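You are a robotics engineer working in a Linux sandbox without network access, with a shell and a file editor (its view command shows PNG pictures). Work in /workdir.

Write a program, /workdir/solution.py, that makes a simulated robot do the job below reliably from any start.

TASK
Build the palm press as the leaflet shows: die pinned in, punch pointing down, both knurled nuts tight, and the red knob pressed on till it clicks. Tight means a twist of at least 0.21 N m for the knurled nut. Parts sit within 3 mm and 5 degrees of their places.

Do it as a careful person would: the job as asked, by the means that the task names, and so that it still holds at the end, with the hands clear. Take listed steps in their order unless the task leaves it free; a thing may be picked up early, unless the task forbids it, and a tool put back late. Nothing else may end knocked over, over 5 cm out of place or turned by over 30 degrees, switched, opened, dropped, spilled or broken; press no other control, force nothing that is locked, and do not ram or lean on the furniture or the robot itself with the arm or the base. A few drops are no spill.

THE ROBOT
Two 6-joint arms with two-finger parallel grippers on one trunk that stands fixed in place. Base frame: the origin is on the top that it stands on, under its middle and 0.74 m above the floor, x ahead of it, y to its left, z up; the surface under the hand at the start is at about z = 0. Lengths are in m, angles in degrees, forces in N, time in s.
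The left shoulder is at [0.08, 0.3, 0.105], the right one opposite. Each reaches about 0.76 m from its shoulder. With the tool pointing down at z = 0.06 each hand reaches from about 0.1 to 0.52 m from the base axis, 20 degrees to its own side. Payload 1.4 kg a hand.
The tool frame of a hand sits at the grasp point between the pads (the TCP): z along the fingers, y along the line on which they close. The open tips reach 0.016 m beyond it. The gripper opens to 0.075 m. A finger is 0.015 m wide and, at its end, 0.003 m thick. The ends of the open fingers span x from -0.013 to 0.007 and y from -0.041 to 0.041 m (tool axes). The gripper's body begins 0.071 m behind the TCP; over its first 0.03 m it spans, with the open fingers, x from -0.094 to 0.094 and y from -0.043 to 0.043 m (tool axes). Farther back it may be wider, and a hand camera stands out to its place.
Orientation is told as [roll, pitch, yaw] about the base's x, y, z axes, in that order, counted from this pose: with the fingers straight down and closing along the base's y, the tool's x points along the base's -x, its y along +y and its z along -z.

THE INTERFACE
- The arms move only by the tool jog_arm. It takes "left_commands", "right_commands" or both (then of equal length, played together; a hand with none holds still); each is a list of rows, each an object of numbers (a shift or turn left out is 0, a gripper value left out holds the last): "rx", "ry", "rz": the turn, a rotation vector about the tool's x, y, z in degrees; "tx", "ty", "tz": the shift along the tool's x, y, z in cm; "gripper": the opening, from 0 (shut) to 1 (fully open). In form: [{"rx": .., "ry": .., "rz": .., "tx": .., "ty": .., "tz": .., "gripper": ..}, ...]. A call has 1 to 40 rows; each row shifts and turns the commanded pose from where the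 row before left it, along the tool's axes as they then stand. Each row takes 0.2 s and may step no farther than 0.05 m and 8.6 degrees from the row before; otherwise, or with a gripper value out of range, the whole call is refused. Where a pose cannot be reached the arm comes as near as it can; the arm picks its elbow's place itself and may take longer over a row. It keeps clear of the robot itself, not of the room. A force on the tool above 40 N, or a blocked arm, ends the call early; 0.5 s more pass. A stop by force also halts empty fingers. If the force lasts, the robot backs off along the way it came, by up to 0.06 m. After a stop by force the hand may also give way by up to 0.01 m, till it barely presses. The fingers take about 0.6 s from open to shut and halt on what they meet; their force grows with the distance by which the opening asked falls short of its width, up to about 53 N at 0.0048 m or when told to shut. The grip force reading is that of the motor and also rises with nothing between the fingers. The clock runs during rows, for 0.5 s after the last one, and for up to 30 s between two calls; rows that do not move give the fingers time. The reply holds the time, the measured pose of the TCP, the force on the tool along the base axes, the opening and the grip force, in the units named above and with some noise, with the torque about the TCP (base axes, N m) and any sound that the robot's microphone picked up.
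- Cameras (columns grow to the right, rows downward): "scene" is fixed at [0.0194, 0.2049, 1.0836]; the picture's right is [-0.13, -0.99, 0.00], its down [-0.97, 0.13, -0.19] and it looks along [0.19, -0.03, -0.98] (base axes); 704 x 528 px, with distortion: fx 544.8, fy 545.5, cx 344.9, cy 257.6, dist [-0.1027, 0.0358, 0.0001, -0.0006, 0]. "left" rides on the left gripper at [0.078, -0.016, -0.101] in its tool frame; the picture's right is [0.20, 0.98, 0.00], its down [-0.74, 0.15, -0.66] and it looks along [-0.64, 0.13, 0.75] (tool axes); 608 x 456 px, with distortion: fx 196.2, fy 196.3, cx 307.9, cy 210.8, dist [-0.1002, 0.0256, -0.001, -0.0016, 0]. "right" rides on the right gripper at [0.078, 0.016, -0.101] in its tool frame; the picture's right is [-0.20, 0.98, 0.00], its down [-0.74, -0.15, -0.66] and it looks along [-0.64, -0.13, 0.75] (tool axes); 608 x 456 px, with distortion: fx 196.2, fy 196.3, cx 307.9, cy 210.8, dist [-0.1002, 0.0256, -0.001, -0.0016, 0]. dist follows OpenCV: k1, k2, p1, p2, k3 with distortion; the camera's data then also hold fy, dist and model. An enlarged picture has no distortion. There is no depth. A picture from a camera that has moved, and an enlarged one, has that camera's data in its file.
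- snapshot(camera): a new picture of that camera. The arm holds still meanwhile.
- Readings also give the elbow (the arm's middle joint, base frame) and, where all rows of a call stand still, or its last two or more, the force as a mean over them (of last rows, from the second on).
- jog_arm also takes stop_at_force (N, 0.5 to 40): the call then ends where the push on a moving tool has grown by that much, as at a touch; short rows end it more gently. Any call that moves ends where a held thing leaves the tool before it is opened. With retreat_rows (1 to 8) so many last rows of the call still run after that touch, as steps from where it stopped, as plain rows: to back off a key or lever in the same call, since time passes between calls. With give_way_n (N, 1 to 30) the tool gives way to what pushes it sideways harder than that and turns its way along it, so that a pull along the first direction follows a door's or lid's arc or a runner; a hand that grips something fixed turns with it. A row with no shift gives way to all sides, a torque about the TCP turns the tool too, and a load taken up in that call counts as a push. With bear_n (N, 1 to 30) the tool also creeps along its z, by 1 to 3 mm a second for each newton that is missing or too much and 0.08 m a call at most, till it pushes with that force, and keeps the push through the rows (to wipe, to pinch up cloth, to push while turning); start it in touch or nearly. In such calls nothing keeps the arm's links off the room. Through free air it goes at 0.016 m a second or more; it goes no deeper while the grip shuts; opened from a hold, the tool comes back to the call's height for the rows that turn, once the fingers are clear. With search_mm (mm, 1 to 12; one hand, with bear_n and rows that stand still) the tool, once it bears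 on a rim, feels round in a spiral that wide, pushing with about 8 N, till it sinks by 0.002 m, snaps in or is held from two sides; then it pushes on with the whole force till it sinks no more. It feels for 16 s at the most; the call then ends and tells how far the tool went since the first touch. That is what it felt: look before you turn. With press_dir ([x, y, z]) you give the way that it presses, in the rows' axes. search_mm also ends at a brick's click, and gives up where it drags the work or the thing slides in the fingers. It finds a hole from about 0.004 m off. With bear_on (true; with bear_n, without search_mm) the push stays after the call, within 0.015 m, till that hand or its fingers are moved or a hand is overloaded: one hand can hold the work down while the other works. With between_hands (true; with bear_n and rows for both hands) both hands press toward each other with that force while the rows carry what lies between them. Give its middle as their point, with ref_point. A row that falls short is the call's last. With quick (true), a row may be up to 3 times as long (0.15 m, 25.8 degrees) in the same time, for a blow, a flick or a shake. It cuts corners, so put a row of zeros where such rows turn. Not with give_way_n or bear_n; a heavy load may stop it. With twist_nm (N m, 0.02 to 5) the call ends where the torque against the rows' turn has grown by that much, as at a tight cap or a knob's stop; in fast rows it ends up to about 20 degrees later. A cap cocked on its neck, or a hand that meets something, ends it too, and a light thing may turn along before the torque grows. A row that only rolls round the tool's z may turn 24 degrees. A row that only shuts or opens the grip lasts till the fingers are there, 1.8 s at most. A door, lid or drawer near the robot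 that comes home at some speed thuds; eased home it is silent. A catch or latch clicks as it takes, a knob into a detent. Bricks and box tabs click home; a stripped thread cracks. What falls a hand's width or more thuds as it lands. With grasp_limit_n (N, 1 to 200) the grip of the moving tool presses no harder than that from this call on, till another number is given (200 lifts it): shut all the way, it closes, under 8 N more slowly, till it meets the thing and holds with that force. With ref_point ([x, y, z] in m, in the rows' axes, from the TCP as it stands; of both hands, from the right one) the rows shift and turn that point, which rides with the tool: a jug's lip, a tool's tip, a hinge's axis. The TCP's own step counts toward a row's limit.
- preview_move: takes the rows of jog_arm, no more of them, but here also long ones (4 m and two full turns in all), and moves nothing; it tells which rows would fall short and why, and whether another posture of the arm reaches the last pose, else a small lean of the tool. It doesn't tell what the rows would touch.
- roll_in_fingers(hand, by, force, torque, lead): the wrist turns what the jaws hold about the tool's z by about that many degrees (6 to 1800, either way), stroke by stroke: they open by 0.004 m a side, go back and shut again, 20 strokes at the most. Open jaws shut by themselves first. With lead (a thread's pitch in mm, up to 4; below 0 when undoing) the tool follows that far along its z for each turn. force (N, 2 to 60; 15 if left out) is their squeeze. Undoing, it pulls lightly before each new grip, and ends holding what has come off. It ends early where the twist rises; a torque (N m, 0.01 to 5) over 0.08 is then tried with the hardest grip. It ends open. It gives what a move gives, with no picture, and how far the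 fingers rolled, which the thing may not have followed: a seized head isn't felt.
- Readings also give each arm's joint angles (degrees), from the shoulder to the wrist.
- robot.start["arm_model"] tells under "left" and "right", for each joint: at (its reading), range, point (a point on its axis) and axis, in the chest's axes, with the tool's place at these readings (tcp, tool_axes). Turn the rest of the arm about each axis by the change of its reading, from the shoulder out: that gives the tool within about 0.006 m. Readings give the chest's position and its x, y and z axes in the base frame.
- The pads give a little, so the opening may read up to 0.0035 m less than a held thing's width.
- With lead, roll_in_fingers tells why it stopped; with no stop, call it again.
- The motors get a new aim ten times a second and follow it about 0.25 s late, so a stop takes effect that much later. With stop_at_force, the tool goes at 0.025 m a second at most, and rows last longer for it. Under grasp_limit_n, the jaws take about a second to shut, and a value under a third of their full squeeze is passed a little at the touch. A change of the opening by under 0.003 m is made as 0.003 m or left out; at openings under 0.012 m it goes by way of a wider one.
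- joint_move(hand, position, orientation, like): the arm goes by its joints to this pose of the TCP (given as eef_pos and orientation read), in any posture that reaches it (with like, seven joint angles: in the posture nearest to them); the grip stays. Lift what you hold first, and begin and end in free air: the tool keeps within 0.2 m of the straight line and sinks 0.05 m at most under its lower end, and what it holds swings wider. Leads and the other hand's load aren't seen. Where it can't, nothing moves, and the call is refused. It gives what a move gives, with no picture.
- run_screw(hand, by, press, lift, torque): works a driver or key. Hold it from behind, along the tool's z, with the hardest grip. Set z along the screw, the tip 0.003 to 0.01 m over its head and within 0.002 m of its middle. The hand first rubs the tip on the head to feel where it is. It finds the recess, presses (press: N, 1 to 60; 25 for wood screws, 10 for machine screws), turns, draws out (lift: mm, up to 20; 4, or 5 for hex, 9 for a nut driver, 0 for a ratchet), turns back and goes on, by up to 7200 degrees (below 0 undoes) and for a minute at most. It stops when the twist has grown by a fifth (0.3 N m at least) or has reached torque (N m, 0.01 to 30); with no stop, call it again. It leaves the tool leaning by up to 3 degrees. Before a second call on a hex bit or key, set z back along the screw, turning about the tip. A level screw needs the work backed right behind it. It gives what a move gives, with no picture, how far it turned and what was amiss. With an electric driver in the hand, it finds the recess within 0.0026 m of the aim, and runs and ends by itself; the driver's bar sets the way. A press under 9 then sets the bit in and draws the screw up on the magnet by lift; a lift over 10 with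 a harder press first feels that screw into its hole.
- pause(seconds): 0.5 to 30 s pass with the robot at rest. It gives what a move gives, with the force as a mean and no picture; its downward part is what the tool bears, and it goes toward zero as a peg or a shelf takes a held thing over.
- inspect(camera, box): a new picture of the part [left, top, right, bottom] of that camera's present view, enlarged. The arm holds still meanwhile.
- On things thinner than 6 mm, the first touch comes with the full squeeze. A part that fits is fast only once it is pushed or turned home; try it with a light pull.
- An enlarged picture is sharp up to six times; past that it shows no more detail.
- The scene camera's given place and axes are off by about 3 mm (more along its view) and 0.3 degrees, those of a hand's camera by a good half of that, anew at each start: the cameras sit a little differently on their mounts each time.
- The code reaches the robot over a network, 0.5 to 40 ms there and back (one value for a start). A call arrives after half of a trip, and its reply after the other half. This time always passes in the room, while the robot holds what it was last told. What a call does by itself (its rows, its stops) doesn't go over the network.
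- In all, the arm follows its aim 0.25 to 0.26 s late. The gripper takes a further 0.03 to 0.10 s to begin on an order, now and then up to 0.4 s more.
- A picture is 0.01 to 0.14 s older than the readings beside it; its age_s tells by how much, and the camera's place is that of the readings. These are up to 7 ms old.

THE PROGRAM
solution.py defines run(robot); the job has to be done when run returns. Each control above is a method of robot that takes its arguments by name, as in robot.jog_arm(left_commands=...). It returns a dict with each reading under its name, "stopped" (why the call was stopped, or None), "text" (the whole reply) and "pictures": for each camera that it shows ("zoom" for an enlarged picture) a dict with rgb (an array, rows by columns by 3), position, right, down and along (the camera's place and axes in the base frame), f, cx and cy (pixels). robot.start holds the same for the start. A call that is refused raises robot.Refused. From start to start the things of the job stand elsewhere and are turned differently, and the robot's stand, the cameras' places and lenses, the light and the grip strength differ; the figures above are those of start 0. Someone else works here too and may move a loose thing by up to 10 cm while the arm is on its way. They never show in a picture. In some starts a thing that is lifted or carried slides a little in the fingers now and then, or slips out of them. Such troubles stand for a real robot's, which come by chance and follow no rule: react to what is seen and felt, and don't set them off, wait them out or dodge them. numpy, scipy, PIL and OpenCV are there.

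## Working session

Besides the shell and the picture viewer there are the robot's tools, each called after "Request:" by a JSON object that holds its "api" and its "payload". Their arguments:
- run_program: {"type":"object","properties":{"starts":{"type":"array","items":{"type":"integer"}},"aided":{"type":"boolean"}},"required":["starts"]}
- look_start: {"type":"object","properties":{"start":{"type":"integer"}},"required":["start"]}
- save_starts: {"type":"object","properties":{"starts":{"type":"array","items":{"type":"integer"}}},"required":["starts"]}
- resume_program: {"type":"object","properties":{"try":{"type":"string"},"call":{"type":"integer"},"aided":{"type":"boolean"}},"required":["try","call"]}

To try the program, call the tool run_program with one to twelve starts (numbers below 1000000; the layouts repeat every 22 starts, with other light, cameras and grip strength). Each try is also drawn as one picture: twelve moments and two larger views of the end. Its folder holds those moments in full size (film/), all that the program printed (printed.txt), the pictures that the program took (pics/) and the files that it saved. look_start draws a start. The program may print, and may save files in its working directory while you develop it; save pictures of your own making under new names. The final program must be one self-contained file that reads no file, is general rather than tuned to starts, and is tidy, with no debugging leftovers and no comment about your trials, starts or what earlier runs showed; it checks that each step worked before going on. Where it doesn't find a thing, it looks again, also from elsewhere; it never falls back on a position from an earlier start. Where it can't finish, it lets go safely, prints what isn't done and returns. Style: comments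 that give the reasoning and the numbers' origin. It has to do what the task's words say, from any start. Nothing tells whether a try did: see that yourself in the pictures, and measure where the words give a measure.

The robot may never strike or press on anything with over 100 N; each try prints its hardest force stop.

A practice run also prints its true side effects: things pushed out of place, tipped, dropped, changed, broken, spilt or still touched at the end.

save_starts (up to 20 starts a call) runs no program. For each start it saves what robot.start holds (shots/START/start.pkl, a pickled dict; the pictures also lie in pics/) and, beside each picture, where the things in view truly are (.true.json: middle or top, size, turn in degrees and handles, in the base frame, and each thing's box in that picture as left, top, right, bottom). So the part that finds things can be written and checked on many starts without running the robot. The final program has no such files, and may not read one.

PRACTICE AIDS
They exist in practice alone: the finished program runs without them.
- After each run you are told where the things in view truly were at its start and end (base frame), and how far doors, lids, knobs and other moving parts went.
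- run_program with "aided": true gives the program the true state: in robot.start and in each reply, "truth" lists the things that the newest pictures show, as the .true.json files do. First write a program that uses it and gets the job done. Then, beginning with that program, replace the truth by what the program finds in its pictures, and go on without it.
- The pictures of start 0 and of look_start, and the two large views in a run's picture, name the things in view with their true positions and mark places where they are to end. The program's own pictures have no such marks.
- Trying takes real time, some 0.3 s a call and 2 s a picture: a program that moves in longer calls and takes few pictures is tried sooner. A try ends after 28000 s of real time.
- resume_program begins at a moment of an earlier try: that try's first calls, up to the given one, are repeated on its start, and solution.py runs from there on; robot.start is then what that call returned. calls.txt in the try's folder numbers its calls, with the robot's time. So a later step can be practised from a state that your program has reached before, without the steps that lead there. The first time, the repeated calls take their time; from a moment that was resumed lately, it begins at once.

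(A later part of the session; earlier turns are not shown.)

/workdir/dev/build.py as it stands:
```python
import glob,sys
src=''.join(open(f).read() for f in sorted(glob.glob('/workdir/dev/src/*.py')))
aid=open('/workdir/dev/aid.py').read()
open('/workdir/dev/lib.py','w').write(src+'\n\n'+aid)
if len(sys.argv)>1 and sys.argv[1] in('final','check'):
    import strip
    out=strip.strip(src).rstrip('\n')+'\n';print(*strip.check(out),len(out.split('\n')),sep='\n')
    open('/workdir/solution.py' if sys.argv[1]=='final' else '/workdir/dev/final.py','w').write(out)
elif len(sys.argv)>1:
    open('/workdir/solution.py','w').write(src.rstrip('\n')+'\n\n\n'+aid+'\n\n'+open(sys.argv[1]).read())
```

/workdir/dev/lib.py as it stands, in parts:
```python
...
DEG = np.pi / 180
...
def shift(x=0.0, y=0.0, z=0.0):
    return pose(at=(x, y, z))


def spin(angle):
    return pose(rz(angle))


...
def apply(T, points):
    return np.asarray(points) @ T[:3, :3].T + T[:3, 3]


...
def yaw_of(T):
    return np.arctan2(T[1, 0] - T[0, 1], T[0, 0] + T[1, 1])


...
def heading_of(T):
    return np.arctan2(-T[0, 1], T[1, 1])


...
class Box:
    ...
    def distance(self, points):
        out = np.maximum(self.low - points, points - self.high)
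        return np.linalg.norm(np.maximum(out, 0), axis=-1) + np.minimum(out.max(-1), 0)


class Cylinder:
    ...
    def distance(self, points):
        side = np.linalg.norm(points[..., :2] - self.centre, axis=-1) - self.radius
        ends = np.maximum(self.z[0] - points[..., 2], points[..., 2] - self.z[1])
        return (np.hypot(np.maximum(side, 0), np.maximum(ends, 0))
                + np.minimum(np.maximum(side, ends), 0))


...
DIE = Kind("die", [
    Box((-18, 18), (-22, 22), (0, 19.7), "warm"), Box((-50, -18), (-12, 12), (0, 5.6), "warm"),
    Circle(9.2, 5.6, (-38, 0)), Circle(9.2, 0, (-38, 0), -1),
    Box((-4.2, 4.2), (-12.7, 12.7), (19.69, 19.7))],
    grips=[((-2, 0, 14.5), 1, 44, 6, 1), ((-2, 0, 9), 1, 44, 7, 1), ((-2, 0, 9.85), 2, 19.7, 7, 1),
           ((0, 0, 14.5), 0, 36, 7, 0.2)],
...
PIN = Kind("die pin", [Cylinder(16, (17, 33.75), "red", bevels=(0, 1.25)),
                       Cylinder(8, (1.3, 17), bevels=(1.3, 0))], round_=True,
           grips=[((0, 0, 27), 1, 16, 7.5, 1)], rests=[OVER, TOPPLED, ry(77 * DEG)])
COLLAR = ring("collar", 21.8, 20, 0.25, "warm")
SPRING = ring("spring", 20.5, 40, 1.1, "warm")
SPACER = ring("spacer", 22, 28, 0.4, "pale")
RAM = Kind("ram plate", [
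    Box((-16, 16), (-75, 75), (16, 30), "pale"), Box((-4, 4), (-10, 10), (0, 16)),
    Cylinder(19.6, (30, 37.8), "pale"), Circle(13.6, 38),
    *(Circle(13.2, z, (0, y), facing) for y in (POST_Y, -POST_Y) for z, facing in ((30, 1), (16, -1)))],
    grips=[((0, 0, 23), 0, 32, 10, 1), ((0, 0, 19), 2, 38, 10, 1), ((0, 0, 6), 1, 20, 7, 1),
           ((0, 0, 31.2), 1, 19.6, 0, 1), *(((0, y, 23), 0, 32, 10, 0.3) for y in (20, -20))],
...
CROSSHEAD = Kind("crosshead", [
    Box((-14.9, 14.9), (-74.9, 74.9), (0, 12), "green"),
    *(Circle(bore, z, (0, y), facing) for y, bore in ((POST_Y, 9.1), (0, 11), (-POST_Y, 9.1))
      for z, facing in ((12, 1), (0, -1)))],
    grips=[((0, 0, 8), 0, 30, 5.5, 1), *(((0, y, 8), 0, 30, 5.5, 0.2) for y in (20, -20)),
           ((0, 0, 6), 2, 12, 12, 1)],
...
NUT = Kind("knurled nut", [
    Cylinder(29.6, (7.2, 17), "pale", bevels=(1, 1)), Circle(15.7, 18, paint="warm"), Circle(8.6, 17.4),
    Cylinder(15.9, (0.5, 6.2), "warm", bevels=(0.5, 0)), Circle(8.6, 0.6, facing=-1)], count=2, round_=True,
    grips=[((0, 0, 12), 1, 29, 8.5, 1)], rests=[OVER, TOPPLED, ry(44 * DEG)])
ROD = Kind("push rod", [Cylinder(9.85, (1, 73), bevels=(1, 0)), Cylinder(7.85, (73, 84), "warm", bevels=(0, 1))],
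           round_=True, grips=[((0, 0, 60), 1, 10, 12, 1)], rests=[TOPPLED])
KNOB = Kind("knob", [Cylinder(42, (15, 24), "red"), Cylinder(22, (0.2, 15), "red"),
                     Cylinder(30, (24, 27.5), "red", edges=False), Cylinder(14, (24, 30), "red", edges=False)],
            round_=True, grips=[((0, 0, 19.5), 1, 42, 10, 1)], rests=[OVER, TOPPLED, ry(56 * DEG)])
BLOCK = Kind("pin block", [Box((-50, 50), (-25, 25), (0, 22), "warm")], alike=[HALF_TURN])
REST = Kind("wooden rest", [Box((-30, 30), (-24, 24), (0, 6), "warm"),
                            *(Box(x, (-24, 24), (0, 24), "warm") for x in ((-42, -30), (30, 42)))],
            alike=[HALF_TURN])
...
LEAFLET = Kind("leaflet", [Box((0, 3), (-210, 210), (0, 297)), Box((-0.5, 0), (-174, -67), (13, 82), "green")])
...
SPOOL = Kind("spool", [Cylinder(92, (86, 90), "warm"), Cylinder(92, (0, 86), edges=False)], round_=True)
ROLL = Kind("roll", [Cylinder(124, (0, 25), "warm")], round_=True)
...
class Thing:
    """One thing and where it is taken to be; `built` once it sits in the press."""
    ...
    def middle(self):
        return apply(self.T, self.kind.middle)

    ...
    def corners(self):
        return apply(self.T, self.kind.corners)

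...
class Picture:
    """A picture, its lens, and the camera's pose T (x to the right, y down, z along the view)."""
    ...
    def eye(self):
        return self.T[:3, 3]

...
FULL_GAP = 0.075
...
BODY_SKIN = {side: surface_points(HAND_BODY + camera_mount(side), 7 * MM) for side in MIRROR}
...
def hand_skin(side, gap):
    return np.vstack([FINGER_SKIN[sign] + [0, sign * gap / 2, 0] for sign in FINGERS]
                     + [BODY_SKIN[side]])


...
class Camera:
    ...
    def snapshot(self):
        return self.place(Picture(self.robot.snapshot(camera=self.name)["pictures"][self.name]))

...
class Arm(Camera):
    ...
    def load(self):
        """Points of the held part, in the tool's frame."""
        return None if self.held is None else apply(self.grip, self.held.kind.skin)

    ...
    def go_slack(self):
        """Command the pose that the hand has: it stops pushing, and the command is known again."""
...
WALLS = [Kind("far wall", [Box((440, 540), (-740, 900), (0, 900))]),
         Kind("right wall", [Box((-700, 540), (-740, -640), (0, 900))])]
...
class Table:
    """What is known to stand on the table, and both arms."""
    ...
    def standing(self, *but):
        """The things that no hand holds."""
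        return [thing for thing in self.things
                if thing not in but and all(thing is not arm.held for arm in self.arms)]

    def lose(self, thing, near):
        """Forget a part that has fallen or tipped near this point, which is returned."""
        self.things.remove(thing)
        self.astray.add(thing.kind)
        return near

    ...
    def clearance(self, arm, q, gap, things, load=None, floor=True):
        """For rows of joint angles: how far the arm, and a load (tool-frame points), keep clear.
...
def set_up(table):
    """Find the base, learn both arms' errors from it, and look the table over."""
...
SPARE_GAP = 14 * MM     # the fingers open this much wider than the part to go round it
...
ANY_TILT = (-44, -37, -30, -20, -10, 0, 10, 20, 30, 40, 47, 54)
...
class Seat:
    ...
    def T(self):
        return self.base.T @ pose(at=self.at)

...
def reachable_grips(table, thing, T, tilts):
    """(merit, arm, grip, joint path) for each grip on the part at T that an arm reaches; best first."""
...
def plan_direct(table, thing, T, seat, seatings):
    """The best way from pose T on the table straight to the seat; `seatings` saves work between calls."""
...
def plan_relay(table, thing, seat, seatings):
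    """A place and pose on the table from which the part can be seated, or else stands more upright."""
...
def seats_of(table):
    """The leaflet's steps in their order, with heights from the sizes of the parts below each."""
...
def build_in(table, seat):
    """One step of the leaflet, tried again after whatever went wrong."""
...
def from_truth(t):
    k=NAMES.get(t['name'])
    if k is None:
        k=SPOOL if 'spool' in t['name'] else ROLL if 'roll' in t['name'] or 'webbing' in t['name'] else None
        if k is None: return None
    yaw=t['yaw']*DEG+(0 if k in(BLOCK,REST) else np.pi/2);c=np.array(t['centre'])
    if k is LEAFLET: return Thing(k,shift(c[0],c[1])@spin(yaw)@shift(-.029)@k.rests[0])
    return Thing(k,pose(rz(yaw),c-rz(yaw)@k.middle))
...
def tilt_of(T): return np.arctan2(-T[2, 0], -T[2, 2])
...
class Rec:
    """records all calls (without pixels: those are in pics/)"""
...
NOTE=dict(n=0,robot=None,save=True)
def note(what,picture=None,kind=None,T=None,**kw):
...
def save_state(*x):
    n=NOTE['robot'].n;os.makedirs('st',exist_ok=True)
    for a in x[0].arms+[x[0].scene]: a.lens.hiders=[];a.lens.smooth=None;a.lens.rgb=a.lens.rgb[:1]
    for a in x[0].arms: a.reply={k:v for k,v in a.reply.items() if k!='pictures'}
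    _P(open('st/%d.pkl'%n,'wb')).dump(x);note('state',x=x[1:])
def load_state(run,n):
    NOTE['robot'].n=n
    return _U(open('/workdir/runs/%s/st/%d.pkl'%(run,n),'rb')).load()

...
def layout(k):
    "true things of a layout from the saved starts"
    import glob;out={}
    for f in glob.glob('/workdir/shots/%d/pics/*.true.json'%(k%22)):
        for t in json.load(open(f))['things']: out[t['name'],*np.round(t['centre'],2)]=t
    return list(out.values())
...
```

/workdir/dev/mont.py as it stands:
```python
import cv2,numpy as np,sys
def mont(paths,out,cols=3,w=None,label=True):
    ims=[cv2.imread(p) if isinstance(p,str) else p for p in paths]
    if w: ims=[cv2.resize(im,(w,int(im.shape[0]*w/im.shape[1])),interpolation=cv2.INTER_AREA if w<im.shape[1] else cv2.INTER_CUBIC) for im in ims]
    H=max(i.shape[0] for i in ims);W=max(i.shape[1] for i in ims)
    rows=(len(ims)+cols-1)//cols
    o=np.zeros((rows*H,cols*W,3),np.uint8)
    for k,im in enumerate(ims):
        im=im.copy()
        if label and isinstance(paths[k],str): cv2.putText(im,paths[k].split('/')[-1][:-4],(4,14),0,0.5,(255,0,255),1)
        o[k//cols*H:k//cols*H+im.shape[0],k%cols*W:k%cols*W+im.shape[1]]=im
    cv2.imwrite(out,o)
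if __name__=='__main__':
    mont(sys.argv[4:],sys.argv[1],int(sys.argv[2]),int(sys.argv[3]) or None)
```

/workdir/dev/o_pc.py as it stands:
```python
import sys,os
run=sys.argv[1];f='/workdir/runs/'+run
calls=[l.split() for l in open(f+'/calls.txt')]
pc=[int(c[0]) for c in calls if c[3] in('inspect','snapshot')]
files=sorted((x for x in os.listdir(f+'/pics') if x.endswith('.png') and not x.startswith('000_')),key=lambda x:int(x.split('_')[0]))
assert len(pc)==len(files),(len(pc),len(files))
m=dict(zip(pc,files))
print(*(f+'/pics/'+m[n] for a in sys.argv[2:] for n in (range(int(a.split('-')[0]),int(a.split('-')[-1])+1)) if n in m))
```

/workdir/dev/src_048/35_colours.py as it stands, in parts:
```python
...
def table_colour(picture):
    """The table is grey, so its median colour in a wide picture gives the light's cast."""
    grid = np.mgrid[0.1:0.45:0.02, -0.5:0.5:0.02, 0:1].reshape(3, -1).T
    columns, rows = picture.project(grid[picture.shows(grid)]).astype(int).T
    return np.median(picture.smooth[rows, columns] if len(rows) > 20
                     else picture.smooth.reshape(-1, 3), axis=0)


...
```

```bash
cd /workdir/dev; python3 mont.py /workdir/view/x.png 4 390 $(python3 o_pc.py 048_start172 368-393 | tr ' ' '\n' | head -12); awk '$1>360 && $1<384' ../runs/048_start172/calls.txt | awk '{printf "%s:%s:%s ",$1,$2,substr($4,1,4)}'
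```

```text
361:497.8:jog_ 362:499.9:jog_ 363:502.1:jog_ 364:504.2:jog_ 365:505.9:jog_ 366:507.1:jog_ 367:507.8:jog_ 368:509.0:jog_ 369:512.1:jog_ 370:512.2:insp 371:512.3:insp 372:512.3:insp 373:512.5:insp 374:516.1:jog_ 375:516.1:insp 376:517.8:jog_ 377:517.8:insp 378:519.5:jog_ 379:520.6:jog_ 380:522.2:jog_ 381:522.2:insp 382:525.4:jog_ 383:526.1:join 
```

View /workdir/view/x.png

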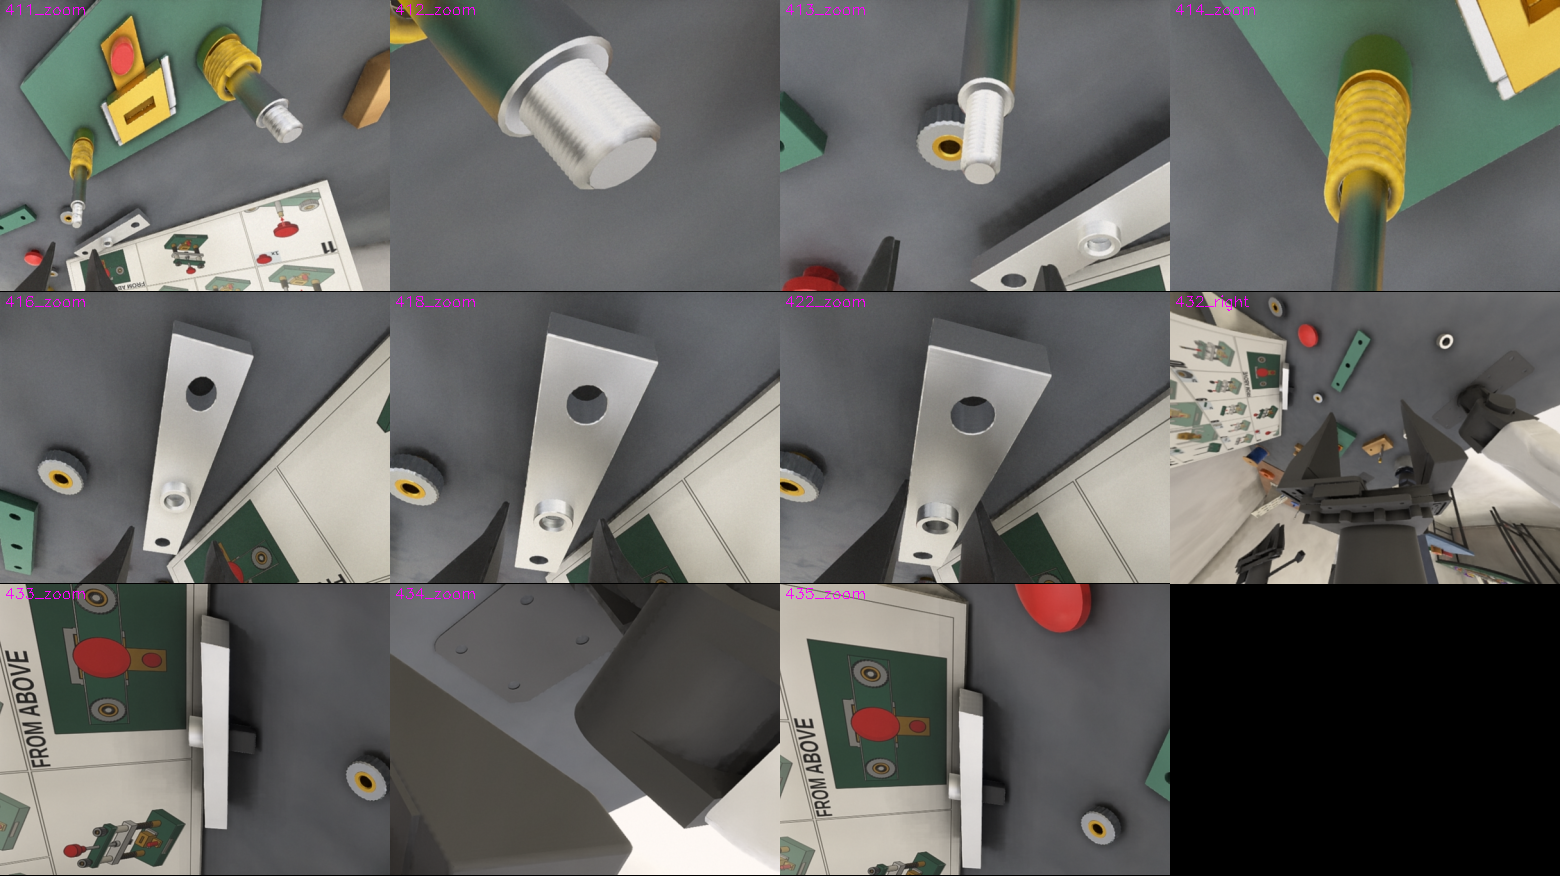

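```bash
cd /workdir/dev; cat > o_172.py <<'E'
from lib import *
import lib
class R: n=0
NOTE['robot']=R()
table,_=load_state('043_start169',563)
old=table.things
print([(t.kind.name,t.built) for t in old])
keep=[t for t in old if t.kind in WALLS or t is table.base or t.kind is LEAFLET or (t.built and t.kind in (DIE,PIN,COLLAR,SPRING))]
print([ (t.kind.name,t.middle) for t in keep if t.kind is LEAFLET], [t for t in layout(172) if t['name']=='leaflet'])
L=[from_truth(t) for t in layout(172)]
lf=[t for t in L if t and t.kind is LEAFLET][:1]
table.things=[t for t in keep if t.kind is not LEAFLET]+lf+[t for t in L if t and t.kind in (SPACER,CROSSHEAD,NUT,ROD,KNOB,BLOCK,REST,SPOOL,ROLL)]
print(lf[0].corners.min(0),lf[0].corners.max(0))
def case(x,y,yaw,rest):
    ram=Thing(RAM,shift(x,y)@spin(yaw*DEG)@RAM.rests[rest]);table.things.append(ram)
    print('ram',ram.middle,'axis',ram.T[:3,2],'dist to leaflet',lf[0].distance(ram.skin).min())
    seat=seats_of(table)[6];seatings={}
    from collections import Counter
    best={}
    for merit,arm,grip,path in reachable_grips(table,ram,ram.T,ANY_TILT):
        gap=min(grip.width+SPARE_GAP,FULL_GAP)
        room=table.clearance(arm,path,gap,table.standing(ram),floor=False).min()
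        skin=apply(grip.T,hand_skin(arm.side,gap));itself=Thing(RAM,np.eye(4)).distance(skin).min()
        body=apply(ram.T@grip.T,BODY_SKIN[arm.side])[:,2].min();low=apply(ram.T,skin)[:,2].min()
        print(arm.side,grip.key[0],round(tilt_of(ram.T@grip.T)/DEG),round(heading_of(ram.T@grip.T)/DEG),'m %.2f room %.1f itself %.1f body %.1f low %.1f'%(merit,room*1e3,itself*1e3,body*1e3,low*1e3))
    p=plan_direct(table,ram,ram.T,seat,seatings);r=plan_relay(table,ram,seat,seatings)
    print('direct',p.merit,'relay',r.merit)
    table.things.remove(ram)
case(.492,-.032,3,1)
E
python3 o_172.py
```

```text
[('press base', False), ('leaflet', False), ('far wall', False), ('right wall', False), ('crosshead', True), ('knob', False), ('die pin', True), ('spacer', True), ('knurled nut', False), ('spacer', True), ('roll', False), ('pin block', False), ('spring', True), ('push rod', False), ('ram plate', True), ('wooden rest', False), ('die', True), ('spring', True), ('collar', True), ('knurled nut', False), ('collar', True)]
[('leaflet', array([0.57, 0.13, 0.13]))] []Traceback (most recent call last):
  File "/workdir/dev/o_172.py", line 13, in <module>
    print(lf[0].corners.min(0),lf[0].corners.max(0))
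          ~~^^^
IndexError: list index out of range
```

```bash
cd /workdir/dev; python3 - <<'E'
s=open('o_172.py').read()
s=s.replace("lf=[t for t in L if t and t.kind is LEAFLET][:1]","lf=[t for t in keep if t.kind is LEAFLET];c=lf[0].corners;lf[0].T=shift(float(sys.argv[1])-c[:,0].min(),.07-lf[0].middle[1])@lf[0].T")
open('o_172.py','w').write(s)
E
python3 o_172.py 0.503; grep -n "def find_leaflet" -A28 src/55_finding.py
```

```text
[('press base', False), ('leaflet', False), ('far wall', False), ('right wall', False), ('crosshead', True), ('knob', False), ('die pin', True), ('spacer', True), ('knurled nut', False), ('spacer', True), ('roll', False), ('pin block', False), ('spring', True), ('push rod', False), ('ram plate', True), ('wooden rest', False), ('die', True), ('spring', True), ('collar', True), ('knurled nut', False), ('collar', True)]
[('leaflet', array([0.57, 0.13, 0.13]))] []
[ 0.5  -0.14 -0.  ] [0.64 0.28 0.27]
ram [ 0.49 -0.03  0.02] axis [1.   0.05 0.  ] dist to leaflet -0.0014789681684522216
right 2 20 3 m 0.96 room 7.0 itself -3.4 body 76.3 low 9.0
right 2 30 3 m 0.92 room 20.3 itself -0.8 body 54.6 low 9.0
left 2 30 3 m 0.91 room 20.6 itself -0.8 body 54.6 low 9.0
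right 1 30 93 m 0.90 room -1.5 itself 7.0 body 51.6 low 6.0
right 2 40 3 m 0.88 room 14.0 itself 2.4 body 31.5 low 9.0
left 2 40 3 m 0.87 room 22.1 itself 2.4 body 31.5 low 9.0
left 1 40 -87 m 0.87 room -1.5 itself 7.0 body 28.5 low 6.0
right 1 40 93 m 0.86 room -1.5 itself 7.0 body 28.5 low 6.0
right 2 47 3 m 0.85 room 10.5 itself 3.2 body 14.8 low 9.0
left 2 47 3 m 0.84 room 23.1 itself 3.2 body 14.8 low 9.0
left 1 47 -87 m 0.84 room -1.5 itself 7.0 body 11.8 low 6.0
right 1 47 93 m 0.83 room -1.5 itself 7.0 body 11.8 low 6.0
right 2 54 3 m 0.82 room 10.5 itself 4.0 body -1.9 low -1.9
left 2 54 3 m 0.81 room 16.1 itself 4.0 body -1.9 low -1.9
left 1 54 -87 m 0.81 room -1.5 itself 7.0 body -4.9 low -4.9
right 1 54 93 m 0.80 room -1.5 itself 7.0 body -4.9 low -4.9
right 1 -30 -87 m 0.76 room -1.5 itself 7.0 body 30.8 low 6.0
right 1 -20 -87 m 0.73 room -1.5 itself 7.0 body 50.7 low 6.0
right 1 -37 -87 m 0.73 room -1.5 itself 7.0 body 16.3 low 6.0
right 1 -44 -87 m 0.70 room -1.5 itself 7.0 body 1.7 low -6.9
left 1 30 -87 m 0.55 room -1.5 itself 7.0 body 51.6 low 6.0
right 1 -10 -87 m 0.49 room -1.5 itself 7.0 body 69.3 low 6.0
right 1 20 93 m 0.18 room -1.5 itself 7.0 body 73.3 low 6.0
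direct 0.0 relay 0.7841845275285101
119:def find_leaflet(table, pictures):
120-    """Try the leaflet all over the far table: bright paper, a dark green panel, darker table round it.
121-
122-    Its upper half is left out, since the wall behind is as bright.
123-    """
124-    rest = LEAFLET.rests[0]
125-    paper = np.array([(0, y, z) for y in range(-200, 201, 50) for z in (6, 95, 140)])
126-    panel = np.array([(0, y, z) for y in (-168, -140, -100, -73) for z in (19, 48, 76)])
127-    around = np.array([(0, y, -14) for y in range(-200, 201, 50)] + [(0, y, z) for y in (222, -222) for z in (10, 30)])
128-    places, yaws = np.mgrid[0.4:0.66:0.008, -0.4:0.4:0.01, 0:1].reshape(3, -1).T, np.arange(-30, 31, 3) * DEG
129-    merit = np.zeros((len(yaws), len(places)))
130-    for picture in pictures:
131-        bright = ramp(picture.smooth.sum(2) / picture.grey.sum(), 1.1, 1.5)
132-        green = paints(picture.smooth, picture.grey, 40)["green"]
133-        for (k, yaw), (points, image) in itertools.product(
134-                enumerate(yaws), ((paper, bright), (panel, (green + 1 - bright) / 2), (around, 1 - bright))):
135-            pixels = np.float32(picture.project(apply(spin(yaw) @ rest, points * MM) + places[:, None]))
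136-            merit[k] += cv2.remap(image, pixels, None, cv2.INTER_LINEAR, borderValue=0.3).mean(1) / 3 / len(pictures)
137-    # Plain table under a plain wall reaches two thirds.
138-    if merit.max() > 0.74:
139-        k, n = np.unravel_index(merit.argmax(), merit.shape)
140-        T = fit(LEAFLET.solids, pose(rz(yaws[k]), places[n]) @ rest, pictures, spread(6, 0.5, 0.5, 2),
141-                (6, 4, 3, 2), LEAFLET.middle)[0]
142-        note("leaflet", pictures[1], LEAFLET, T, merit=merit.max(), at=apply(T, LEAFLET.middle))
143-        table.things.append(Thing(LEAFLET, T))
144-
145-
146-def identify(table, camera, wide, paint, patch, kinds):
147-    """What makes this patch of paint, if anything known does. Upright things are tried first."""
```

```bash
cd /workdir/dev; cat > t_fresh.py <<'E'
def run(robot):
    robot=NOTE['robot']=Rec(robot,limit=900,calls=700);NOTE['keep']=True;NOTE['log']=open('log.txt','w')
    table=Table(robot);lo=look_over;g=globals()
    def first(table,kinds,*a):
        g['look_over']=lo
        for seat in seats_of(table)[:6]:
            t=Thing(seat.kind,seat.T);t.built=True;table.things.append(t)
        save_state(table,6)
        lo(table,[k for k in kinds if k is not RAM],*a)
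        for t in table.best(RAM): table.lose(t,None)
        table.astray.add(RAM)
    g['look_over']=first
    try:
        set_up(table)
        save_state(table,6)
        for t in table.things: note('thing',kind=t.kind,at=t.middle,yaw=yaw_of(t.T)/DEG)
        build_in(table,seats_of(table)[6])
        print('done')
    except (Exception,Watchdog) as e: print('CRASH',repr(e),traceback.format_exc()[-700:])
E
python3 build.py t_fresh.py
```

```text
(no output)
```

Request:
{"api": "resume_program", "payload": {"try": "048_start172", "call": 389}}

```text
start 172: the program crashed; ended at 543 s after 0 calls; force stops 0; side effects: none; picture: runs/049_start172/film.png
truly, at the start (base frame, m): brass die middle [0.383, 0.084, 0.01], turned -178.0 degrees; red die pin middle [0.154, -0.232, 0.018], turned 84.0 degrees; ram plate middle [0.461, -0.028, 0.019], turned 105.0 degrees; green crosshead middle [0.349, -0.196, 0.006], turned 86.0 degrees; push rod middle [0.141, -0.039, 0.049], turned -109.0 degrees; brass collar middle [0.148, 0.236, 0.01], turned 136.0 degrees; yellow press spring middle [0.375, 0.158, 0.02], turned -39.0 degrees; white spacer middle [0.208, -0.343, 0.014], turned -72.0 degrees; brass collar middle [0.308, 0.507, 0.01], turned 177.0 degrees; yellow press spring middle [0.43, 0.399, 0.02], turned -92.0 degrees; white spacer middle [0.113, -0.126, 0.014], turned 3.0 degrees; red palm knob middle [0.452, -0.208, 0.015], turned -131.0 degrees; knurled nut middle [0.39, -0.065, 0.009], turned 155.0 degrees; knurled nut middle [0.533, -0.221, 0.009], turned 175.0 degrees; wooden rest middle [0.405, 0.29, 0.012], turned -90.0 degrees; press base middle [0.285, 0.08, 0.074], turned -90.0 degrees
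truly, at the end (base frame, m): brass die middle [0.28, 0.08, 0.034], turned -90.0 degrees; red die pin middle [0.259, 0.079, 0.031], turned -80.0 degrees; ram plate middle [0.492, -0.032, 0.015], turned 93.0 degrees; green crosshead middle [0.349, -0.196, 0.006], turned 86.0 degrees; push rod middle [0.141, -0.039, 0.049], turned -109.0 degrees; brass collar middle [0.297, 0.022, 0.034], turned -43.0 degrees; yellow press spring middle [0.297, 0.022, 0.064], turned -52.0 degrees; white spacer middle [0.208, -0.343, 0.014], turned -72.0 degrees; brass collar middle [0.297, 0.138, 0.034], turned 107.0 degrees; yellow press spring middle [0.297, 0.138, 0.064], turned -137.0 degrees; white spacer middle [0.113, -0.126, 0.014], turned 3.0 degrees; red palm knob middle [0.452, -0.208, 0.015], turned -131.0 degrees; knurled nut middle [0.39, -0.065, 0.009], turned 155.0 degrees; knurled nut middle [0.533, -0.221, 0.009], turned 175.0 degrees; pin block middle [0.15, -0.014, 0.011], turned -109.0 degrees; wooden rest middle [0.405, 0.29, 0.012], turned -90.0 degrees
Traceback (most recent call last):
  File "solution.py", line 2946, in run
    table=Table(robot);lo=look_over;g=globals()
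  File "solution.py", line 1172, in __init__
    self.arms = [Arm(robot, side) for side in MIRROR]
                 ~~~^^^^^^^^^^^^^
  File "solution.py", line 934, in __init__
    super().__init__(robot, side)
    ~~~~~~~~~~~~~~~~^^^^^^^^^^^^^
  File "solution.py", line 901, in __init__
    self.lens = Picture(robot.start["pictures"][name])
                        ~~~~~~~~~~~~~~~~~~~~~~~^^^^^^
KeyError: 'left'
```

```bash
cd /workdir/dev; grep -n "def table_colour" -A10 src/35_colours.py; python3 - <<'E'
s=open('t_fresh.py').read()
s=s.replace("def run(robot):\n","""def run(robot):
    st=dict(robot.start);st['pictures']={c:robot.snapshot(camera=c)['pictures'][c] for c in('scene','left','right')};robot.start=st
""")
s=s.replace("lo=look_over;g=globals()\n","""lo=look_over;g=globals()
    for c in table.arms+[table.scene]:
        c.grey=table_colour(Picture(dict(st['pictures'][c.name],rgb=cv2.imread('/workdir/runs/048_start172/pics/000_%s.png'%c.name)[...,::-1].copy())))
    for a in table.arms: a.go_slack()
""")
open('t_fresh.py','w').write(s)
E
python3 build.py t_fresh.py
```

```text
9:def table_colour(picture):
10-    """The table is grey, so its median colour in a wide picture gives the light's cast."""
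11-    grid = np.mgrid[0.1:0.45:0.02, -0.5:0.5:0.02, 0:1].reshape(3, -1).T
12-    columns, rows = picture.project(grid[picture.shows(grid)]).astype(int).T
13-    return np.median(picture.smooth[rows, columns] if len(rows) > 20
14-                     else picture.smooth.reshape(-1, 3), axis=0)
15-
16-
17-def paints(image, grey, window):
18-    """For each pixel, how surely (0 to 1) it is red, warm (brass, yellow, wood), green or pale.
19-
```

```bash
cd /workdir/dev; cat ../runs/048_start172/pics/000_left.json | head -c 600; echo; python3 - <<'E'
s=open('t_fresh.py').read()
s=s.replace("dict(st['pictures'][c.name],rgb=","dict(st['pictures'][c.name],**{k:v for k,v in json.load(open('/workdir/runs/048_start172/pics/000_%s.json'%c.name)).items() if k in('position','right','down','along')},rgb=")
open('t_fresh.py','w').write(s)
E
python3 build.py t_fresh.py
```

```text
{"position": [0.3225, 0.28, 0.2147], "right": [-0.2021, 0.9792, -0.0159], "down": [0.7388, 0.1631, 0.6539], "along": [0.6429, 0.1204, -0.7565], "f": 196.2, "cx": 307.9, "cy": 210.8, "fy": 196.3, "dist": [-0.1002, 0.0256, -0.001, -0.0016, 0], "model": "radial", "age_s": 0.05}
```

Request:
{"api": "resume_program", "payload": {"try": "048_start172", "call": 389}}

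```text
start 172: the program ran to its end; ended at 1649 s after 649 calls; force stops 0; side effects: none; picture: runs/050_start172/film.png
truly, at the start (base frame, m): brass die middle [0.383, 0.084, 0.01], turned -178.0 degrees; red die pin middle [0.154, -0.232, 0.018], turned 84.0 degrees; ram plate middle [0.461, -0.028, 0.019], turned 105.0 degrees; green crosshead middle [0.349, -0.196, 0.006], turned 86.0 degrees; push rod middle [0.141, -0.039, 0.049], turned -109.0 degrees; brass collar middle [0.148, 0.236, 0.01], turned 136.0 degrees; yellow press spring middle [0.375, 0.158, 0.02], turned -39.0 degrees; white spacer middle [0.208, -0.343, 0.014], turned -72.0 degrees; brass collar middle [0.308, 0.507, 0.01], turned 177.0 degrees; yellow press spring middle [0.43, 0.399, 0.02], turned -92.0 degrees; white spacer middle [0.113, -0.126, 0.014], turned 3.0 degrees; red palm knob middle [0.452, -0.208, 0.015], turned -131.0 degrees; knurled nut middle [0.39, -0.065, 0.009], turned 155.0 degrees; knurled nut middle [0.533, -0.221, 0.009], turned 175.0 degrees; wooden rest middle [0.405, 0.29, 0.012], turned -90.0 degrees; press base middle [0.285, 0.08, 0.074], turned -90.0 degrees
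truly, at the end (base frame, m): brass die middle [0.28, 0.08, 0.034], turned -90.0 degrees; red die pin middle [0.259, 0.079, 0.031], turned -80.0 degrees; ram plate middle [0.492, -0.032, 0.015], turned 93.0 degrees; green crosshead middle [0.349, -0.196, 0.006], turned 86.0 degrees; push rod middle [0.141, -0.039, 0.049], turned -109.0 degrees; brass collar middle [0.297, 0.022, 0.034], turned -43.0 degrees; yellow press spring middle [0.297, 0.022, 0.064], turned -52.0 degrees; white spacer middle [0.208, -0.343, 0.014], turned -72.0 degrees; brass collar middle [0.297, 0.138, 0.034], turned 107.0 degrees; yellow press spring middle [0.297, 0.138, 0.064], turned -137.0 degrees; white spacer middle [0.113, -0.126, 0.014], turned 3.0 degrees; red palm knob middle [0.452, -0.208, 0.015], turned -131.0 degrees; knurled nut middle [0.39, -0.065, 0.009], turned 155.0 degrees; knurled nut middle [0.533, -0.221, 0.009], turned 175.0 degrees; wooden rest middle [0.405, 0.29, 0.012], turned -90.0 degrees; press base middle [0.285, 0.08, 0.074], turned -90.0 degrees
Trouble with the ram plate: no grip brings the ram plate to its place.
Trouble with the ram plate: no grip brings the ram plate to its place.
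Trouble with the ram plate: the ram plate is not where it was seen.
Trouble with the ram plate: no grip brings the ram plate to its place.
Trouble with the ram plate: no grip brings the ram plate to its place.
Trouble with the ram plate: no grip brings the ram plate to its place.
CRASH Watchdog('WATCHDOG 646 calls 900 s') ne 1054, in follow
    why = self.send(self.with_lead(path, free)[rows], None if gaps is None else gaps[rows])
  File "solution.py", line 1020, in send
    self.take_readings(self.robot.jog_arm(
                       ~~~~~~~~~~~~~~~~~~^
        **{self.side + "_commands": [row for row, _ in batch]}, **options))
        ^^^^^^^^^^^^^^^^^^^^^^^^^^^^^^^^^^^^^^^^^^^^^^^^^^^^^^^^^^^^^^^^^^
  File "solution.py", line 2823, in call
    if time.time()-s.t0>s.limit or s.n>s.calls: raise Watchdog('WATCHDOG %d calls %d s'%(s.n,time.time()-s.t0))
                                                ^^^^^^^^^^^^^^^^^^^^^^^^^^^^^^^^^^^^^^^^^^^^^^^^^^^^^^^^^^^^^^^
<run_path>.Watchdog: WATCHDOG 646 calls 900 s
```

```bash
cd /workdir/runs/050_start172; grep -E "ram plate|leaflet|TROUBLE|state" log.txt | grep -v "n=1 best=\[\]" | cut -c1-210 | head -70; ls st
```

```text
46 leaflet#18 leaflet merit=0.78 at=[569.87  50.   133.16]
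46 state  x=(6,)
51 guess#22 ram plate n=59 best=[(0.9, 'ram plate'), (0.65, 'ram plate')] at=[479.88 -74.39  16.  ]
85 guess#44 ram plate n=23 best=[(1.49, 'ram plate'), (1.43, 'ram plate'), (0.88, 'ram plate')] at=[472.22  -5.71  16.  ]
89 state  x=(6,)
89 thing leaflet at=[569.87  50.   133.16] yaw=1.24
94 guess#49 ram plate n=15 best=[(0.88, 'ram plate'), (0.76, 'ram plate')] at=[472.42 -36.33  19.  ]
94 guess#50 ram plate n=135 best=[(1.48, 'ram plate'), (1.41, 'ram plate')] at=[478.66 -40.03  16.  ]
98 guess#55 ram plate n=135 best=[(0.76, 'ram plate'), (0.75, 'ram plate'), (0.69, 'ram plate')] at=[213.57  80.63  16.  ]
98 lookout  side=right q=[73.  8. 68. 84. 90. 99.] gain=154 of=426 lack=['ram plate']
106 guess#60 ram plate n=135 best=[(0.94, 'ram plate')] at=[226.4   17.19  40.  ]
107 guess#61 ram plate n=11 best=[(0.67, 'ram plate'), (0.63, 'ram plate')] at=[469.34  37.87  19.  ]
107 guess#62 ram plate n=125 best=[(0.98, 'ram plate'), (0.87, 'ram plate'), (0.83, 'ram plate')] at=[473.45  38.93  16.  ]
108 lookout  side=left q=[ 77.   9.  72.  84.  90. 100.] gain=87 of=288 lack=['ram plate']
112 lookout  side=left q=[-51. -27. 105.  84.  90.  44.] gain=70 of=225 lack=['ram plate']
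117 guess#66 ram plate n=15 best=[(0.74, 'ram plate'), (0.72, 'ram plate')] at=[477.67   4.38  19.  ]
117 guess#67 ram plate n=135 best=[(1.69, 'ram plate'), (1.6, 'ram plate'), (1.36, 'ram plate')] at=[478.    14.25  16.  ]
118 guess#69 ram plate n=10 best=[(1.03, 'ram plate'), (0.91, 'ram plate'), (0.5, 'ram plate')] at=[494.27 106.33  16.  ]
121 =====plan ram plate merit=0.00 at=[479.72 -28.01  12.73] lean=52 how=None
121 TROUBLE  why=no grip brings the ram plate to its place
126 guess#73 ram plate n=15 best=[(0.8, 'ram plate'), (0.68, 'ram plate')] at=[478.22 -37.57  19.  ]
126 guess#74 ram plate n=135 best=[(1.67, 'ram plate'), (1.54, 'ram plate'), (1.47, 'ram plate')] at=[479.1  -49.02  16.  ]
130 guess#78 ram plate n=15 best=[(0.79, 'ram plate'), (0.75, 'ram plate')] at=[474.49  91.29  19.  ]
130 guess#79 ram plate n=135 best=[(1.68, 'ram plate'), (1.67, 'ram plate'), (1.62, 'ram plate')] at=[476.8   89.58  16.  ]
130 lookout  side=left q=[10.  8. 70. 84. 90.  1.] gain=26 of=32 lack=['ram plate']
135 guess#80 ram plate n=15 best=[(0.84, 'ram plate'), (0.56, 'ram plate')] at=[479.87 -30.78  19.  ]
135 guess#81 ram plate n=135 best=[(0.9, 'ram plate'), (0.86, 'ram plate')] at=[475.41 -16.83  16.  ]
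136 guess#83 ram plate n=10 best=[(0.97, 'ram plate'), (0.83, 'ram plate')] at=[ 574.21 -161.61   16.  ]
138 guess#85 ram plate n=15 best=[(0.89, 'ram plate'), (0.6, 'ram plate')] at=[481.04 -21.37  19.  ]
138 guess#86 ram plate n=135 best=[(0.86, 'ram plate'), (0.69, 'ram plate')] at=[481.97 -17.54  16.  ]
138 lookout  side=right q=[  0.  11.  70.  84.  90. -95.] gain=17 of=22 lack=['ram plate']
143 guess#87 ram plate n=15 best=[(0.75, 'ram plate'), (0.65, 'ram plate')] at=[479.5  -35.97  19.  ]
143 guess#88 ram plate n=135 best=[(1.2, 'ram plate'), (1.1, 'ram plate'), (0.97, 'ram plate')] at=[478.89 -46.45  16.  ]
144 guess#89 ram plate n=15 best=[(0.78, 'ram plate'), (0.67, 'ram plate')] at=[478.18 -29.53  19.  ]
144 guess#90 ram plate n=135 best=[(1.24, 'ram plate'), (1.09, 'ram plate'), (0.83, 'ram plate')] at=[480.12 -32.27  16.  ]
145 guess#91 ram plate n=15 best=[(0.63, 'ram plate'), (0.38, 'ram plate')] at=[485.94 156.57  19.  ]
145 guess#92 ram plate n=135 best=[(0.98, 'ram plate'), (0.69, 'ram plate'), (0.64, 'ram plate')] at=[487.96 155.72  16.  ]
146 lookout  side=left q=[ 35.   8.  69.  84.  90. -49.] gain=8 of=13 lack=['ram plate']
146 =====plan ram plate merit=0.00 at=[481.14 -31.74  13.51] lean=53 how=None
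146 TROUBLE  why=no grip brings the ram plate to its place
151 guess#95 ram plate n=15 best=[(0.78, 'ram plate'), (0.62, 'ram plate')] at=[480.62 -27.39  19.  ]
151 guess#96 ram plate n=135 best=[(1.53, 'ram plate'), (0.91, 'ram plate'), (0.75, 'ram plate')] at=[475.63 -15.85  16.  ]
154 guess#99 ram plate n=15 best=[(0.9, 'ram plate'), (0.67, 'ram plate')] at=[481.96 -26.98  19.  ]
154 guess#100 ram plate n=135 best=[(1.53, 'ram plate'), (1.03, 'ram plate'), (0.88, 'ram plate')] at=[482.76 -23.88  16.  ]
155 lookout  side=right q=[   9.    8.   71.   84.   90. -100.] gain=26 of=31 lack=['ram plate']
162 guess#108 ram plate n=3 best=[(0.57, 'ram plate')] at=[454.09  38.29  21.56]
162 lookout  side=right q=[ 62. -24. 108.  84.  90.  95.] gain=24 of=29 lack=['ram plate']
167 guess#110 ram plate n=33 best=[(0.5, 'ram plate'), (0.49, 'ram plate'), (0.33, 'ram plate')] at=[596.03 254.78  16.  ]
171 guess#115 ram plate n=105 best=[(0.44, 'ram plate')] at=[240.74 160.64  40.  ]
172 lookout  side=left q=[ 29. -26. 108.  84.  90. -60.] gain=8 of=13 lack=['ram plate']
175 guess#118 ram plate n=87 best=[(1.51, 'ram plate')] at=[482.73 -16.14  16.  ]
176 guess#120 ram plate n=3 best=[(0.36, 'ram plate'), (0.35, 'ram plate')] at=[486.   108.41  16.  ]
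178 guess#123 ram plate n=83 best=[(0.73, 'ram plate')] at=[477.46 -10.89  16.  ]
179 lookout  side=left q=[80.  9. 69. 84. 90. 96.] gain=150 of=426 lack=['ram plate']
183 guess#127 ram plate n=123 best=[(1.0, 'ram plate'), (0.59, 'ram plate'), (0.52, 'ram plate')] at=[489.99 189.6   16.  ]
183 lookout  side=left q=[ 1.  7. 70. 84. 90. 61.] gain=108 of=284 lack=['ram plate']
188 guess#128 ram plate n=17 best=[(0.74, 'ram plate'), (0.59, 'ram plate'), (0.58, 'knurled nut')] at=[477.96 -59.38  19.  ]
188 guess#129 ram plate n=135 best=[(1.4, 'ram plate'), (1.39, 'ram plate'), (0.89, 'ram plate')] at=[480.36 -63.55  16.  ]
195 guess#136 ram plate n=15 best=[(0.77, 'ram plate'), (0.63, 'ram plate')] at=[475.78 -52.18  19.  ]
195 guess#137 ram plate n=135 best=[(1.43, 'ram plate'), (1.39, 'ram plate'), (1.38, 'ram plate')] at=[478.54 -53.24  16.  ]
196 guess#139 ram plate n=135 best=[(0.66, 'ram plate'), (0.57, 'ram plate'), (0.44, 'ram plate')] at=[213.78  78.61  16.  ]
197 guess#141 ram plate n=48 best=[(1.45, 'ram plate'), (0.72, 'ram plate')] at=[462.49 -37.34  16.  ]
198 guess#143 ram plate n=48 best=[(0.78, 'ram plate')] at=[462.49 -37.34  16.  ]
198 lookout  side=right q=[ 58.   8.  67.  84.  90. 103.] gain=58 of=184 lack=['ram plate']
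201 guess#144 ram plate n=15 best=[(0.67, 'ram plate'), (0.66, 'ram plate')] at=[476.95 -33.5   19.  ]
201 guess#145 ram plate n=135 best=[(1.65, 'ram plate'), (1.49, 'ram plate'), (1.37, 'ram plate')] at=[476.82 -24.05  16.  ]
205 guess#149 ram plate n=15 best=[(0.72, 'ram plate'), (0.64, 'ram plate')] at=[477.07 -48.94  19.  ]
205 guess#150 ram plate n=135 best=[(1.69, 'ram plate'), (1.47, 'ram plate'), (1.28, 'ram plate')] at=[479.15 -46.57  16.  ]
205 lookout  side=right q=[-4.  8. 69. 84. 90.  6.] gain=47 of=158 lack=['ram plate']
210 lookout  side=left q=[-38. -28. 105.  84.  90.  49.] gain=34 of=119 lack=['ram plate']
46.pkl
89.pkl
```

```bash
cd /workdir/dev; sed -n '1,118p;146,215p' src/55_finding.py
```

```text
# ---------------------------------------------------------------- finding things on the table

CELL = 2 * MM
TABLE_TOP = np.moveaxis(np.mgrid[-0.06:0.68:CELL, -0.68:0.62:CELL, 0.01:0.011], 0, -1)[:, :, 0]
# A thing's score is the sum of two shares: of its paint and edges, and of the edges that fit within
# a pixel. From LIKELY on it is kept, and from SURE on it needs no second look.
LIKELY, SURE = 1.0, 1.27


def among_things(table, camera, picture, *but):
    """Tell the picture what stands in its view: the things known for sure and the robot itself."""
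    things = [thing for thing in table.standing(*but) if thing.score > SURE] + MAST
    for arm in table.arms:
        things += table.bodies(arm)[:1] if arm is camera else table.bodies(arm, PARKED)
        if arm.held and arm.held not in but:
            things.append(Thing(arm.held.kind, arm.pose @ arm.grip))
    picture.hiders = picture.hiders + [(thing.kind.solids, thing.T) for thing in things]
    return picture


def ways_to_lie(kind, rest):
    """This rest at each heading, 12 degrees apart, that looks different."""
    still = kind.round and abs(rest[2, 2]) > 0.99
    half = any(abs((rest @ alike @ inv(rest))[2, 2] - 1) < 0.01 for alike in kind.alike[1:])
    return [spin(yaw * DEG) @ rest for yaw in ((0,) if still else range(0, 180 if half else 360, 12))]


def guesses(table, view, patch, kinds, whole):
    """Each way in which one of the kinds could lie so that its paint, or the `whole`, makes this patch."""
    pixel, area = view.project(patch.mean(0)), len(patch) * CELL ** 2
    for kind in kinds:
        # Parts are laid out upright, but for the ram plate, which tips off its narrow punch.
        rests = kind.rests if kind in table.astray or kind is RAM else kind.rests[:1]
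        floors = (0, PLATE_TOP * MM) if kind in table.astray else (0,)
        for (number, rest), floor in itertools.product(enumerate(rests), floors):
            for T in ways_to_lie(kind, raised(rest, floor)):
                shape = apply(T, kind.corners if whole else kind.painted)
                middle = (shape.min(0) + shape.max(0)) / 2
                move = view.on_level(pixel, middle[2])[0] - middle
                shadow = view.on_level(view.project(shape + move), patch[:, 2].mean())[:, :2]
                # Part of it may be hidden, or it may run together with a neighbour.
                if (0.3 < area / cv2.contourArea(cv2.convexHull(np.float32(shadow))) < 3
                        and (kind not in PARTS or from_arms(move) < 0.6 and abs(table.floor(move) - floor) < MM)):
                    yield number > 0, Thing(kind, pose(at=move) @ T)


def doubt_of(T, across, yaw):
    """The covariance of a lying thing's pose; height and lean are open where it is propped up."""
    propped = np.abs(T[2, :3]).max() < np.cos(3 * DEG)
    return spread(across, 4, 5, yaw) if propped else spread(across, 1, 0.5, yaw)


def in_view(picture, kind, T):
    """1 if three quarters of the thing show. A few edges of a hidden thing may fit by chance."""
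    return min(picture.shows(apply(T, kind.skin)).mean() / 0.75, 1)


def best_of(picture, finds):
    """The find with the best score; between close ones of its kind the picture's details decide."""
    if not finds:
        return None
    best = max(finds, key=lambda thing: thing.score)
    close = [thing for thing in finds if thing.kind is best.kind and thing.score > best.score - 0.3]
    chosen = max(close, key=lambda thing: evidence(thing.kind.solids, thing.T, picture))
    if any(thing.kind is not best.kind and thing.score > best.score - 0.15 for thing in finds):
        chosen.score = min(chosen.score, SURE - 0.01)   # another kind fits as well, so it needs a second look
    return chosen


def best_guess(picture, options, slide, tries=2):
    """The option that the picture bears out best, after each has been slid and fitted; or None."""
    clues, slid, fitted = {}, [], []
    for thing in options:
        kind = thing.kind
        if kind not in clues:
            clues[kind] = Clues(picture, thing.middle, kind.radius / 25)
        slid.append((*clues[kind].slide(kind, thing.T, slide), kind))
    slid.sort(key=lambda result: -result[0])
    slid = sorted(((merit * in_view(picture, kind, T), T, kind) for merit, T, kind in slid[:20]),
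                  key=lambda result: -result[0])
    for kind in clues:
        for merit, T, _ in [result for result in slid if result[2] is kind][:tries]:
            if merit > max(0.25, 0.7 * slid[0][0]):
                start = clues[kind].slide(kind, T, 4 * MM)[1]
                reaches = np.array([4, 3, 2, 1.2]) / clues[kind].scale
                doubt = spread(15, 15, 5, 6) if picture.rough else doubt_of(T, 6, 6)
                T, agreement, _ = fit(kind.solids, start, [picture], doubt,
                                      [*np.maximum(reaches, 3), 3, 2], kind.middle)
                score = (clues[kind].match(kind, T, 1)[0] + agreement) * in_view(picture, kind, T)
                sunk = apply(start, kind.corners)[:, 2].min() - apply(T, kind.corners)[:, 2].min()
                if T[2, :3] @ start[2, :3] > np.cos(15 * DEG) and (sunk < 5 * MM or picture.rough):
                    fitted.append(Thing(kind, T, float(score)))
    if options: note("guess", picture, *((lambda t: (t.kind, t.T))(max(fitted, key=lambda t: t.score)) if fitted else ()), n=len(options), best=sorted([(round(t.score, 2), t.kind.name) for t in fitted])[::-1][:3], at=options[0].middle)
    return best_of(picture, fitted)


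def suspicion(table, thing):
    """What to take off a find's score where chance fits are common."""
    # The white margin of the leaflet, with its printed lines, looks like a pale part on its side.
    at_leaflet = thing.kind.paint == "pale" and abs(thing.T[2, 2]) < np.cos(20 * DEG) and any(
        leaflet.distance(thing.skin).min() < 8 * MM for leaflet in table.best(LEAFLET))
    again = any(other.kind is thing.kind and norm(other.middle - thing.middle) < 20 * MM for other in table.disproved)
    return 0.4 * at_leaflet + 0.25 * again


def admit(table, thing):
    """Take a find into the list of things, unless a better one takes the same room."""
    if thing is None or thing.score < LIKELY:
        return False
    rivals = [other for other in table.standing() if other.overlaps(thing)]
    if any(rival.score >= thing.score or rival.built or rival is table.base for rival in rivals):
        return False
    table.things = [other for other in table.things if other not in rivals] + [thing]
    return True


def identify(table, camera, wide, paint, patch, kinds):
    """What makes this patch of paint, if anything known does. Upright things are tried first."""
    if paint is None:
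        kinds = [kind for kind in lacking(table, kinds) if kind in table.astray]
    options = list(guesses(table, wide, patch, [kind for kind in kinds if paint in (kind.paint, None)], paint is None))
    if not options:
        return None
    points = np.vstack([patch[::5], *(thing.corners for _, thing in options)])
    picture = among_things(table, camera, camera.look(points))
    keep_patch(picture, paint or "blot", patch)
    slide, finds = 0.8 * np.linalg.norm(patch - patch.mean(0), axis=1).max() + 4 * MM, []
    for tipped in (False, True):
        if found := best_guess(picture, [thing for other, thing in options if other == tipped], slide, 2 + 2 * tipped):
            found.score -= suspicion(table, found)
            if found.score > SURE + 0.15 and found.kind not in table.astray and not tipped:
                return found
            finds.append(found)
    return best_of(picture, finds)


def find_rod(table, camera, block):
    """The rod is hard to see by its paint, so try it in each of the block's two holes."""
    options = [Thing(ROD, block.T @ shift(x * MM, 0, 6 * MM)) for x in (26.5, -26.5)]
    if all(in_view(camera.view(), ROD, rod.T) == 1 for rod in options):
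        picture = among_things(table, camera, camera.look(np.vstack([rod.corners for rod in options])), block)
        picture.hiders.append(([Box((-50, 50), (-25, 25), (0, 21))], block.T))
        admit(table, best_guess(picture, options, 3 * MM))


def survey(table, camera, kinds=LOOSE):
    """Add the things that show in this camera's view. Returns the places that were not made out."""
    wide = among_things(table, camera, camera.snapshot())
    keep_patch(wide, None, None)
    kinds = [kind for kind in kinds if sum(thing.built for thing in table.best(kind)) < kind.count]
    # What has fallen may lie on the plate of the press as well, so that is searched just over its top.
    ground = TABLE_TOP.copy()
    thorough = table.astray & set(lacking(table, kinds))
    if thorough:
        ground[table.floor(ground) > 0, 2] = (PLATE_TOP + 1) * MM
    pixels = wide.project(ground).astype(np.float32)
    # A hand's camera judges nothing from a view that is flatter than 30 degrees.
    rays = ground - wide.eye
    framed = (((pixels > 2) & (pixels < wide.size - 3)).all(2) & (rays @ wide.T[:3, 2] > 0)
              & (np.linalg.norm(rays[..., :2], axis=2) < (2.5 if camera is table.scene else 1.75) * wide.eye[2]))
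    if table.base:
        framed &= ground[..., 1] < table.base.T[1, 3] + LEFT_EDGE
    image = cv2.remap(wide.rgb, pixels, None, cv2.INTER_LINEAR, borderMode=cv2.BORDER_REPLICATE)
    image, unsure = cv2.blur(np.float32(image), (2, 2)), []
    masks = paints(image, wide.grey, 70 * MM / CELL)
    if thorough:
        # Paint does not show a white part in sunlight, or the dark rod.
        masks[None] = blots(image, 50 * MM / CELL)
    for paint, sure in masks.items():
        left, changed = (sure > 0.5) & framed & ((paint != "green") | (table.floor(ground) == 0)), True
        for _ in range(12):
            if changed:
                covered = left.copy()
                covered[left] = ~wide.shows(ground[left])
                left &= cv2.dilate(np.uint8(covered), np.ones((5, 5), np.uint8)) == 0
                # Slivers along known things go; holes and shadows within one thing are bridged.
                left = cv2.morphologyEx(np.uint8(left), cv2.MORPH_OPEN, np.ones((3, 3), np.uint8)) > 0
                labels = cv2.connectedComponents(cv2.dilate(np.uint8(left), np.ones((3, 3), np.uint8)))[1]
            patch = left & (labels == np.bincount(labels[left], minlength=1).argmax())
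            if patch.sum() < 15:
                break
            found = identify(table, camera, wide, paint, ground[patch], kinds)
            changed = admit(table, found)
            if changed:
                wide.hiders.append((found.kind.solids, found.T))
            else:
```

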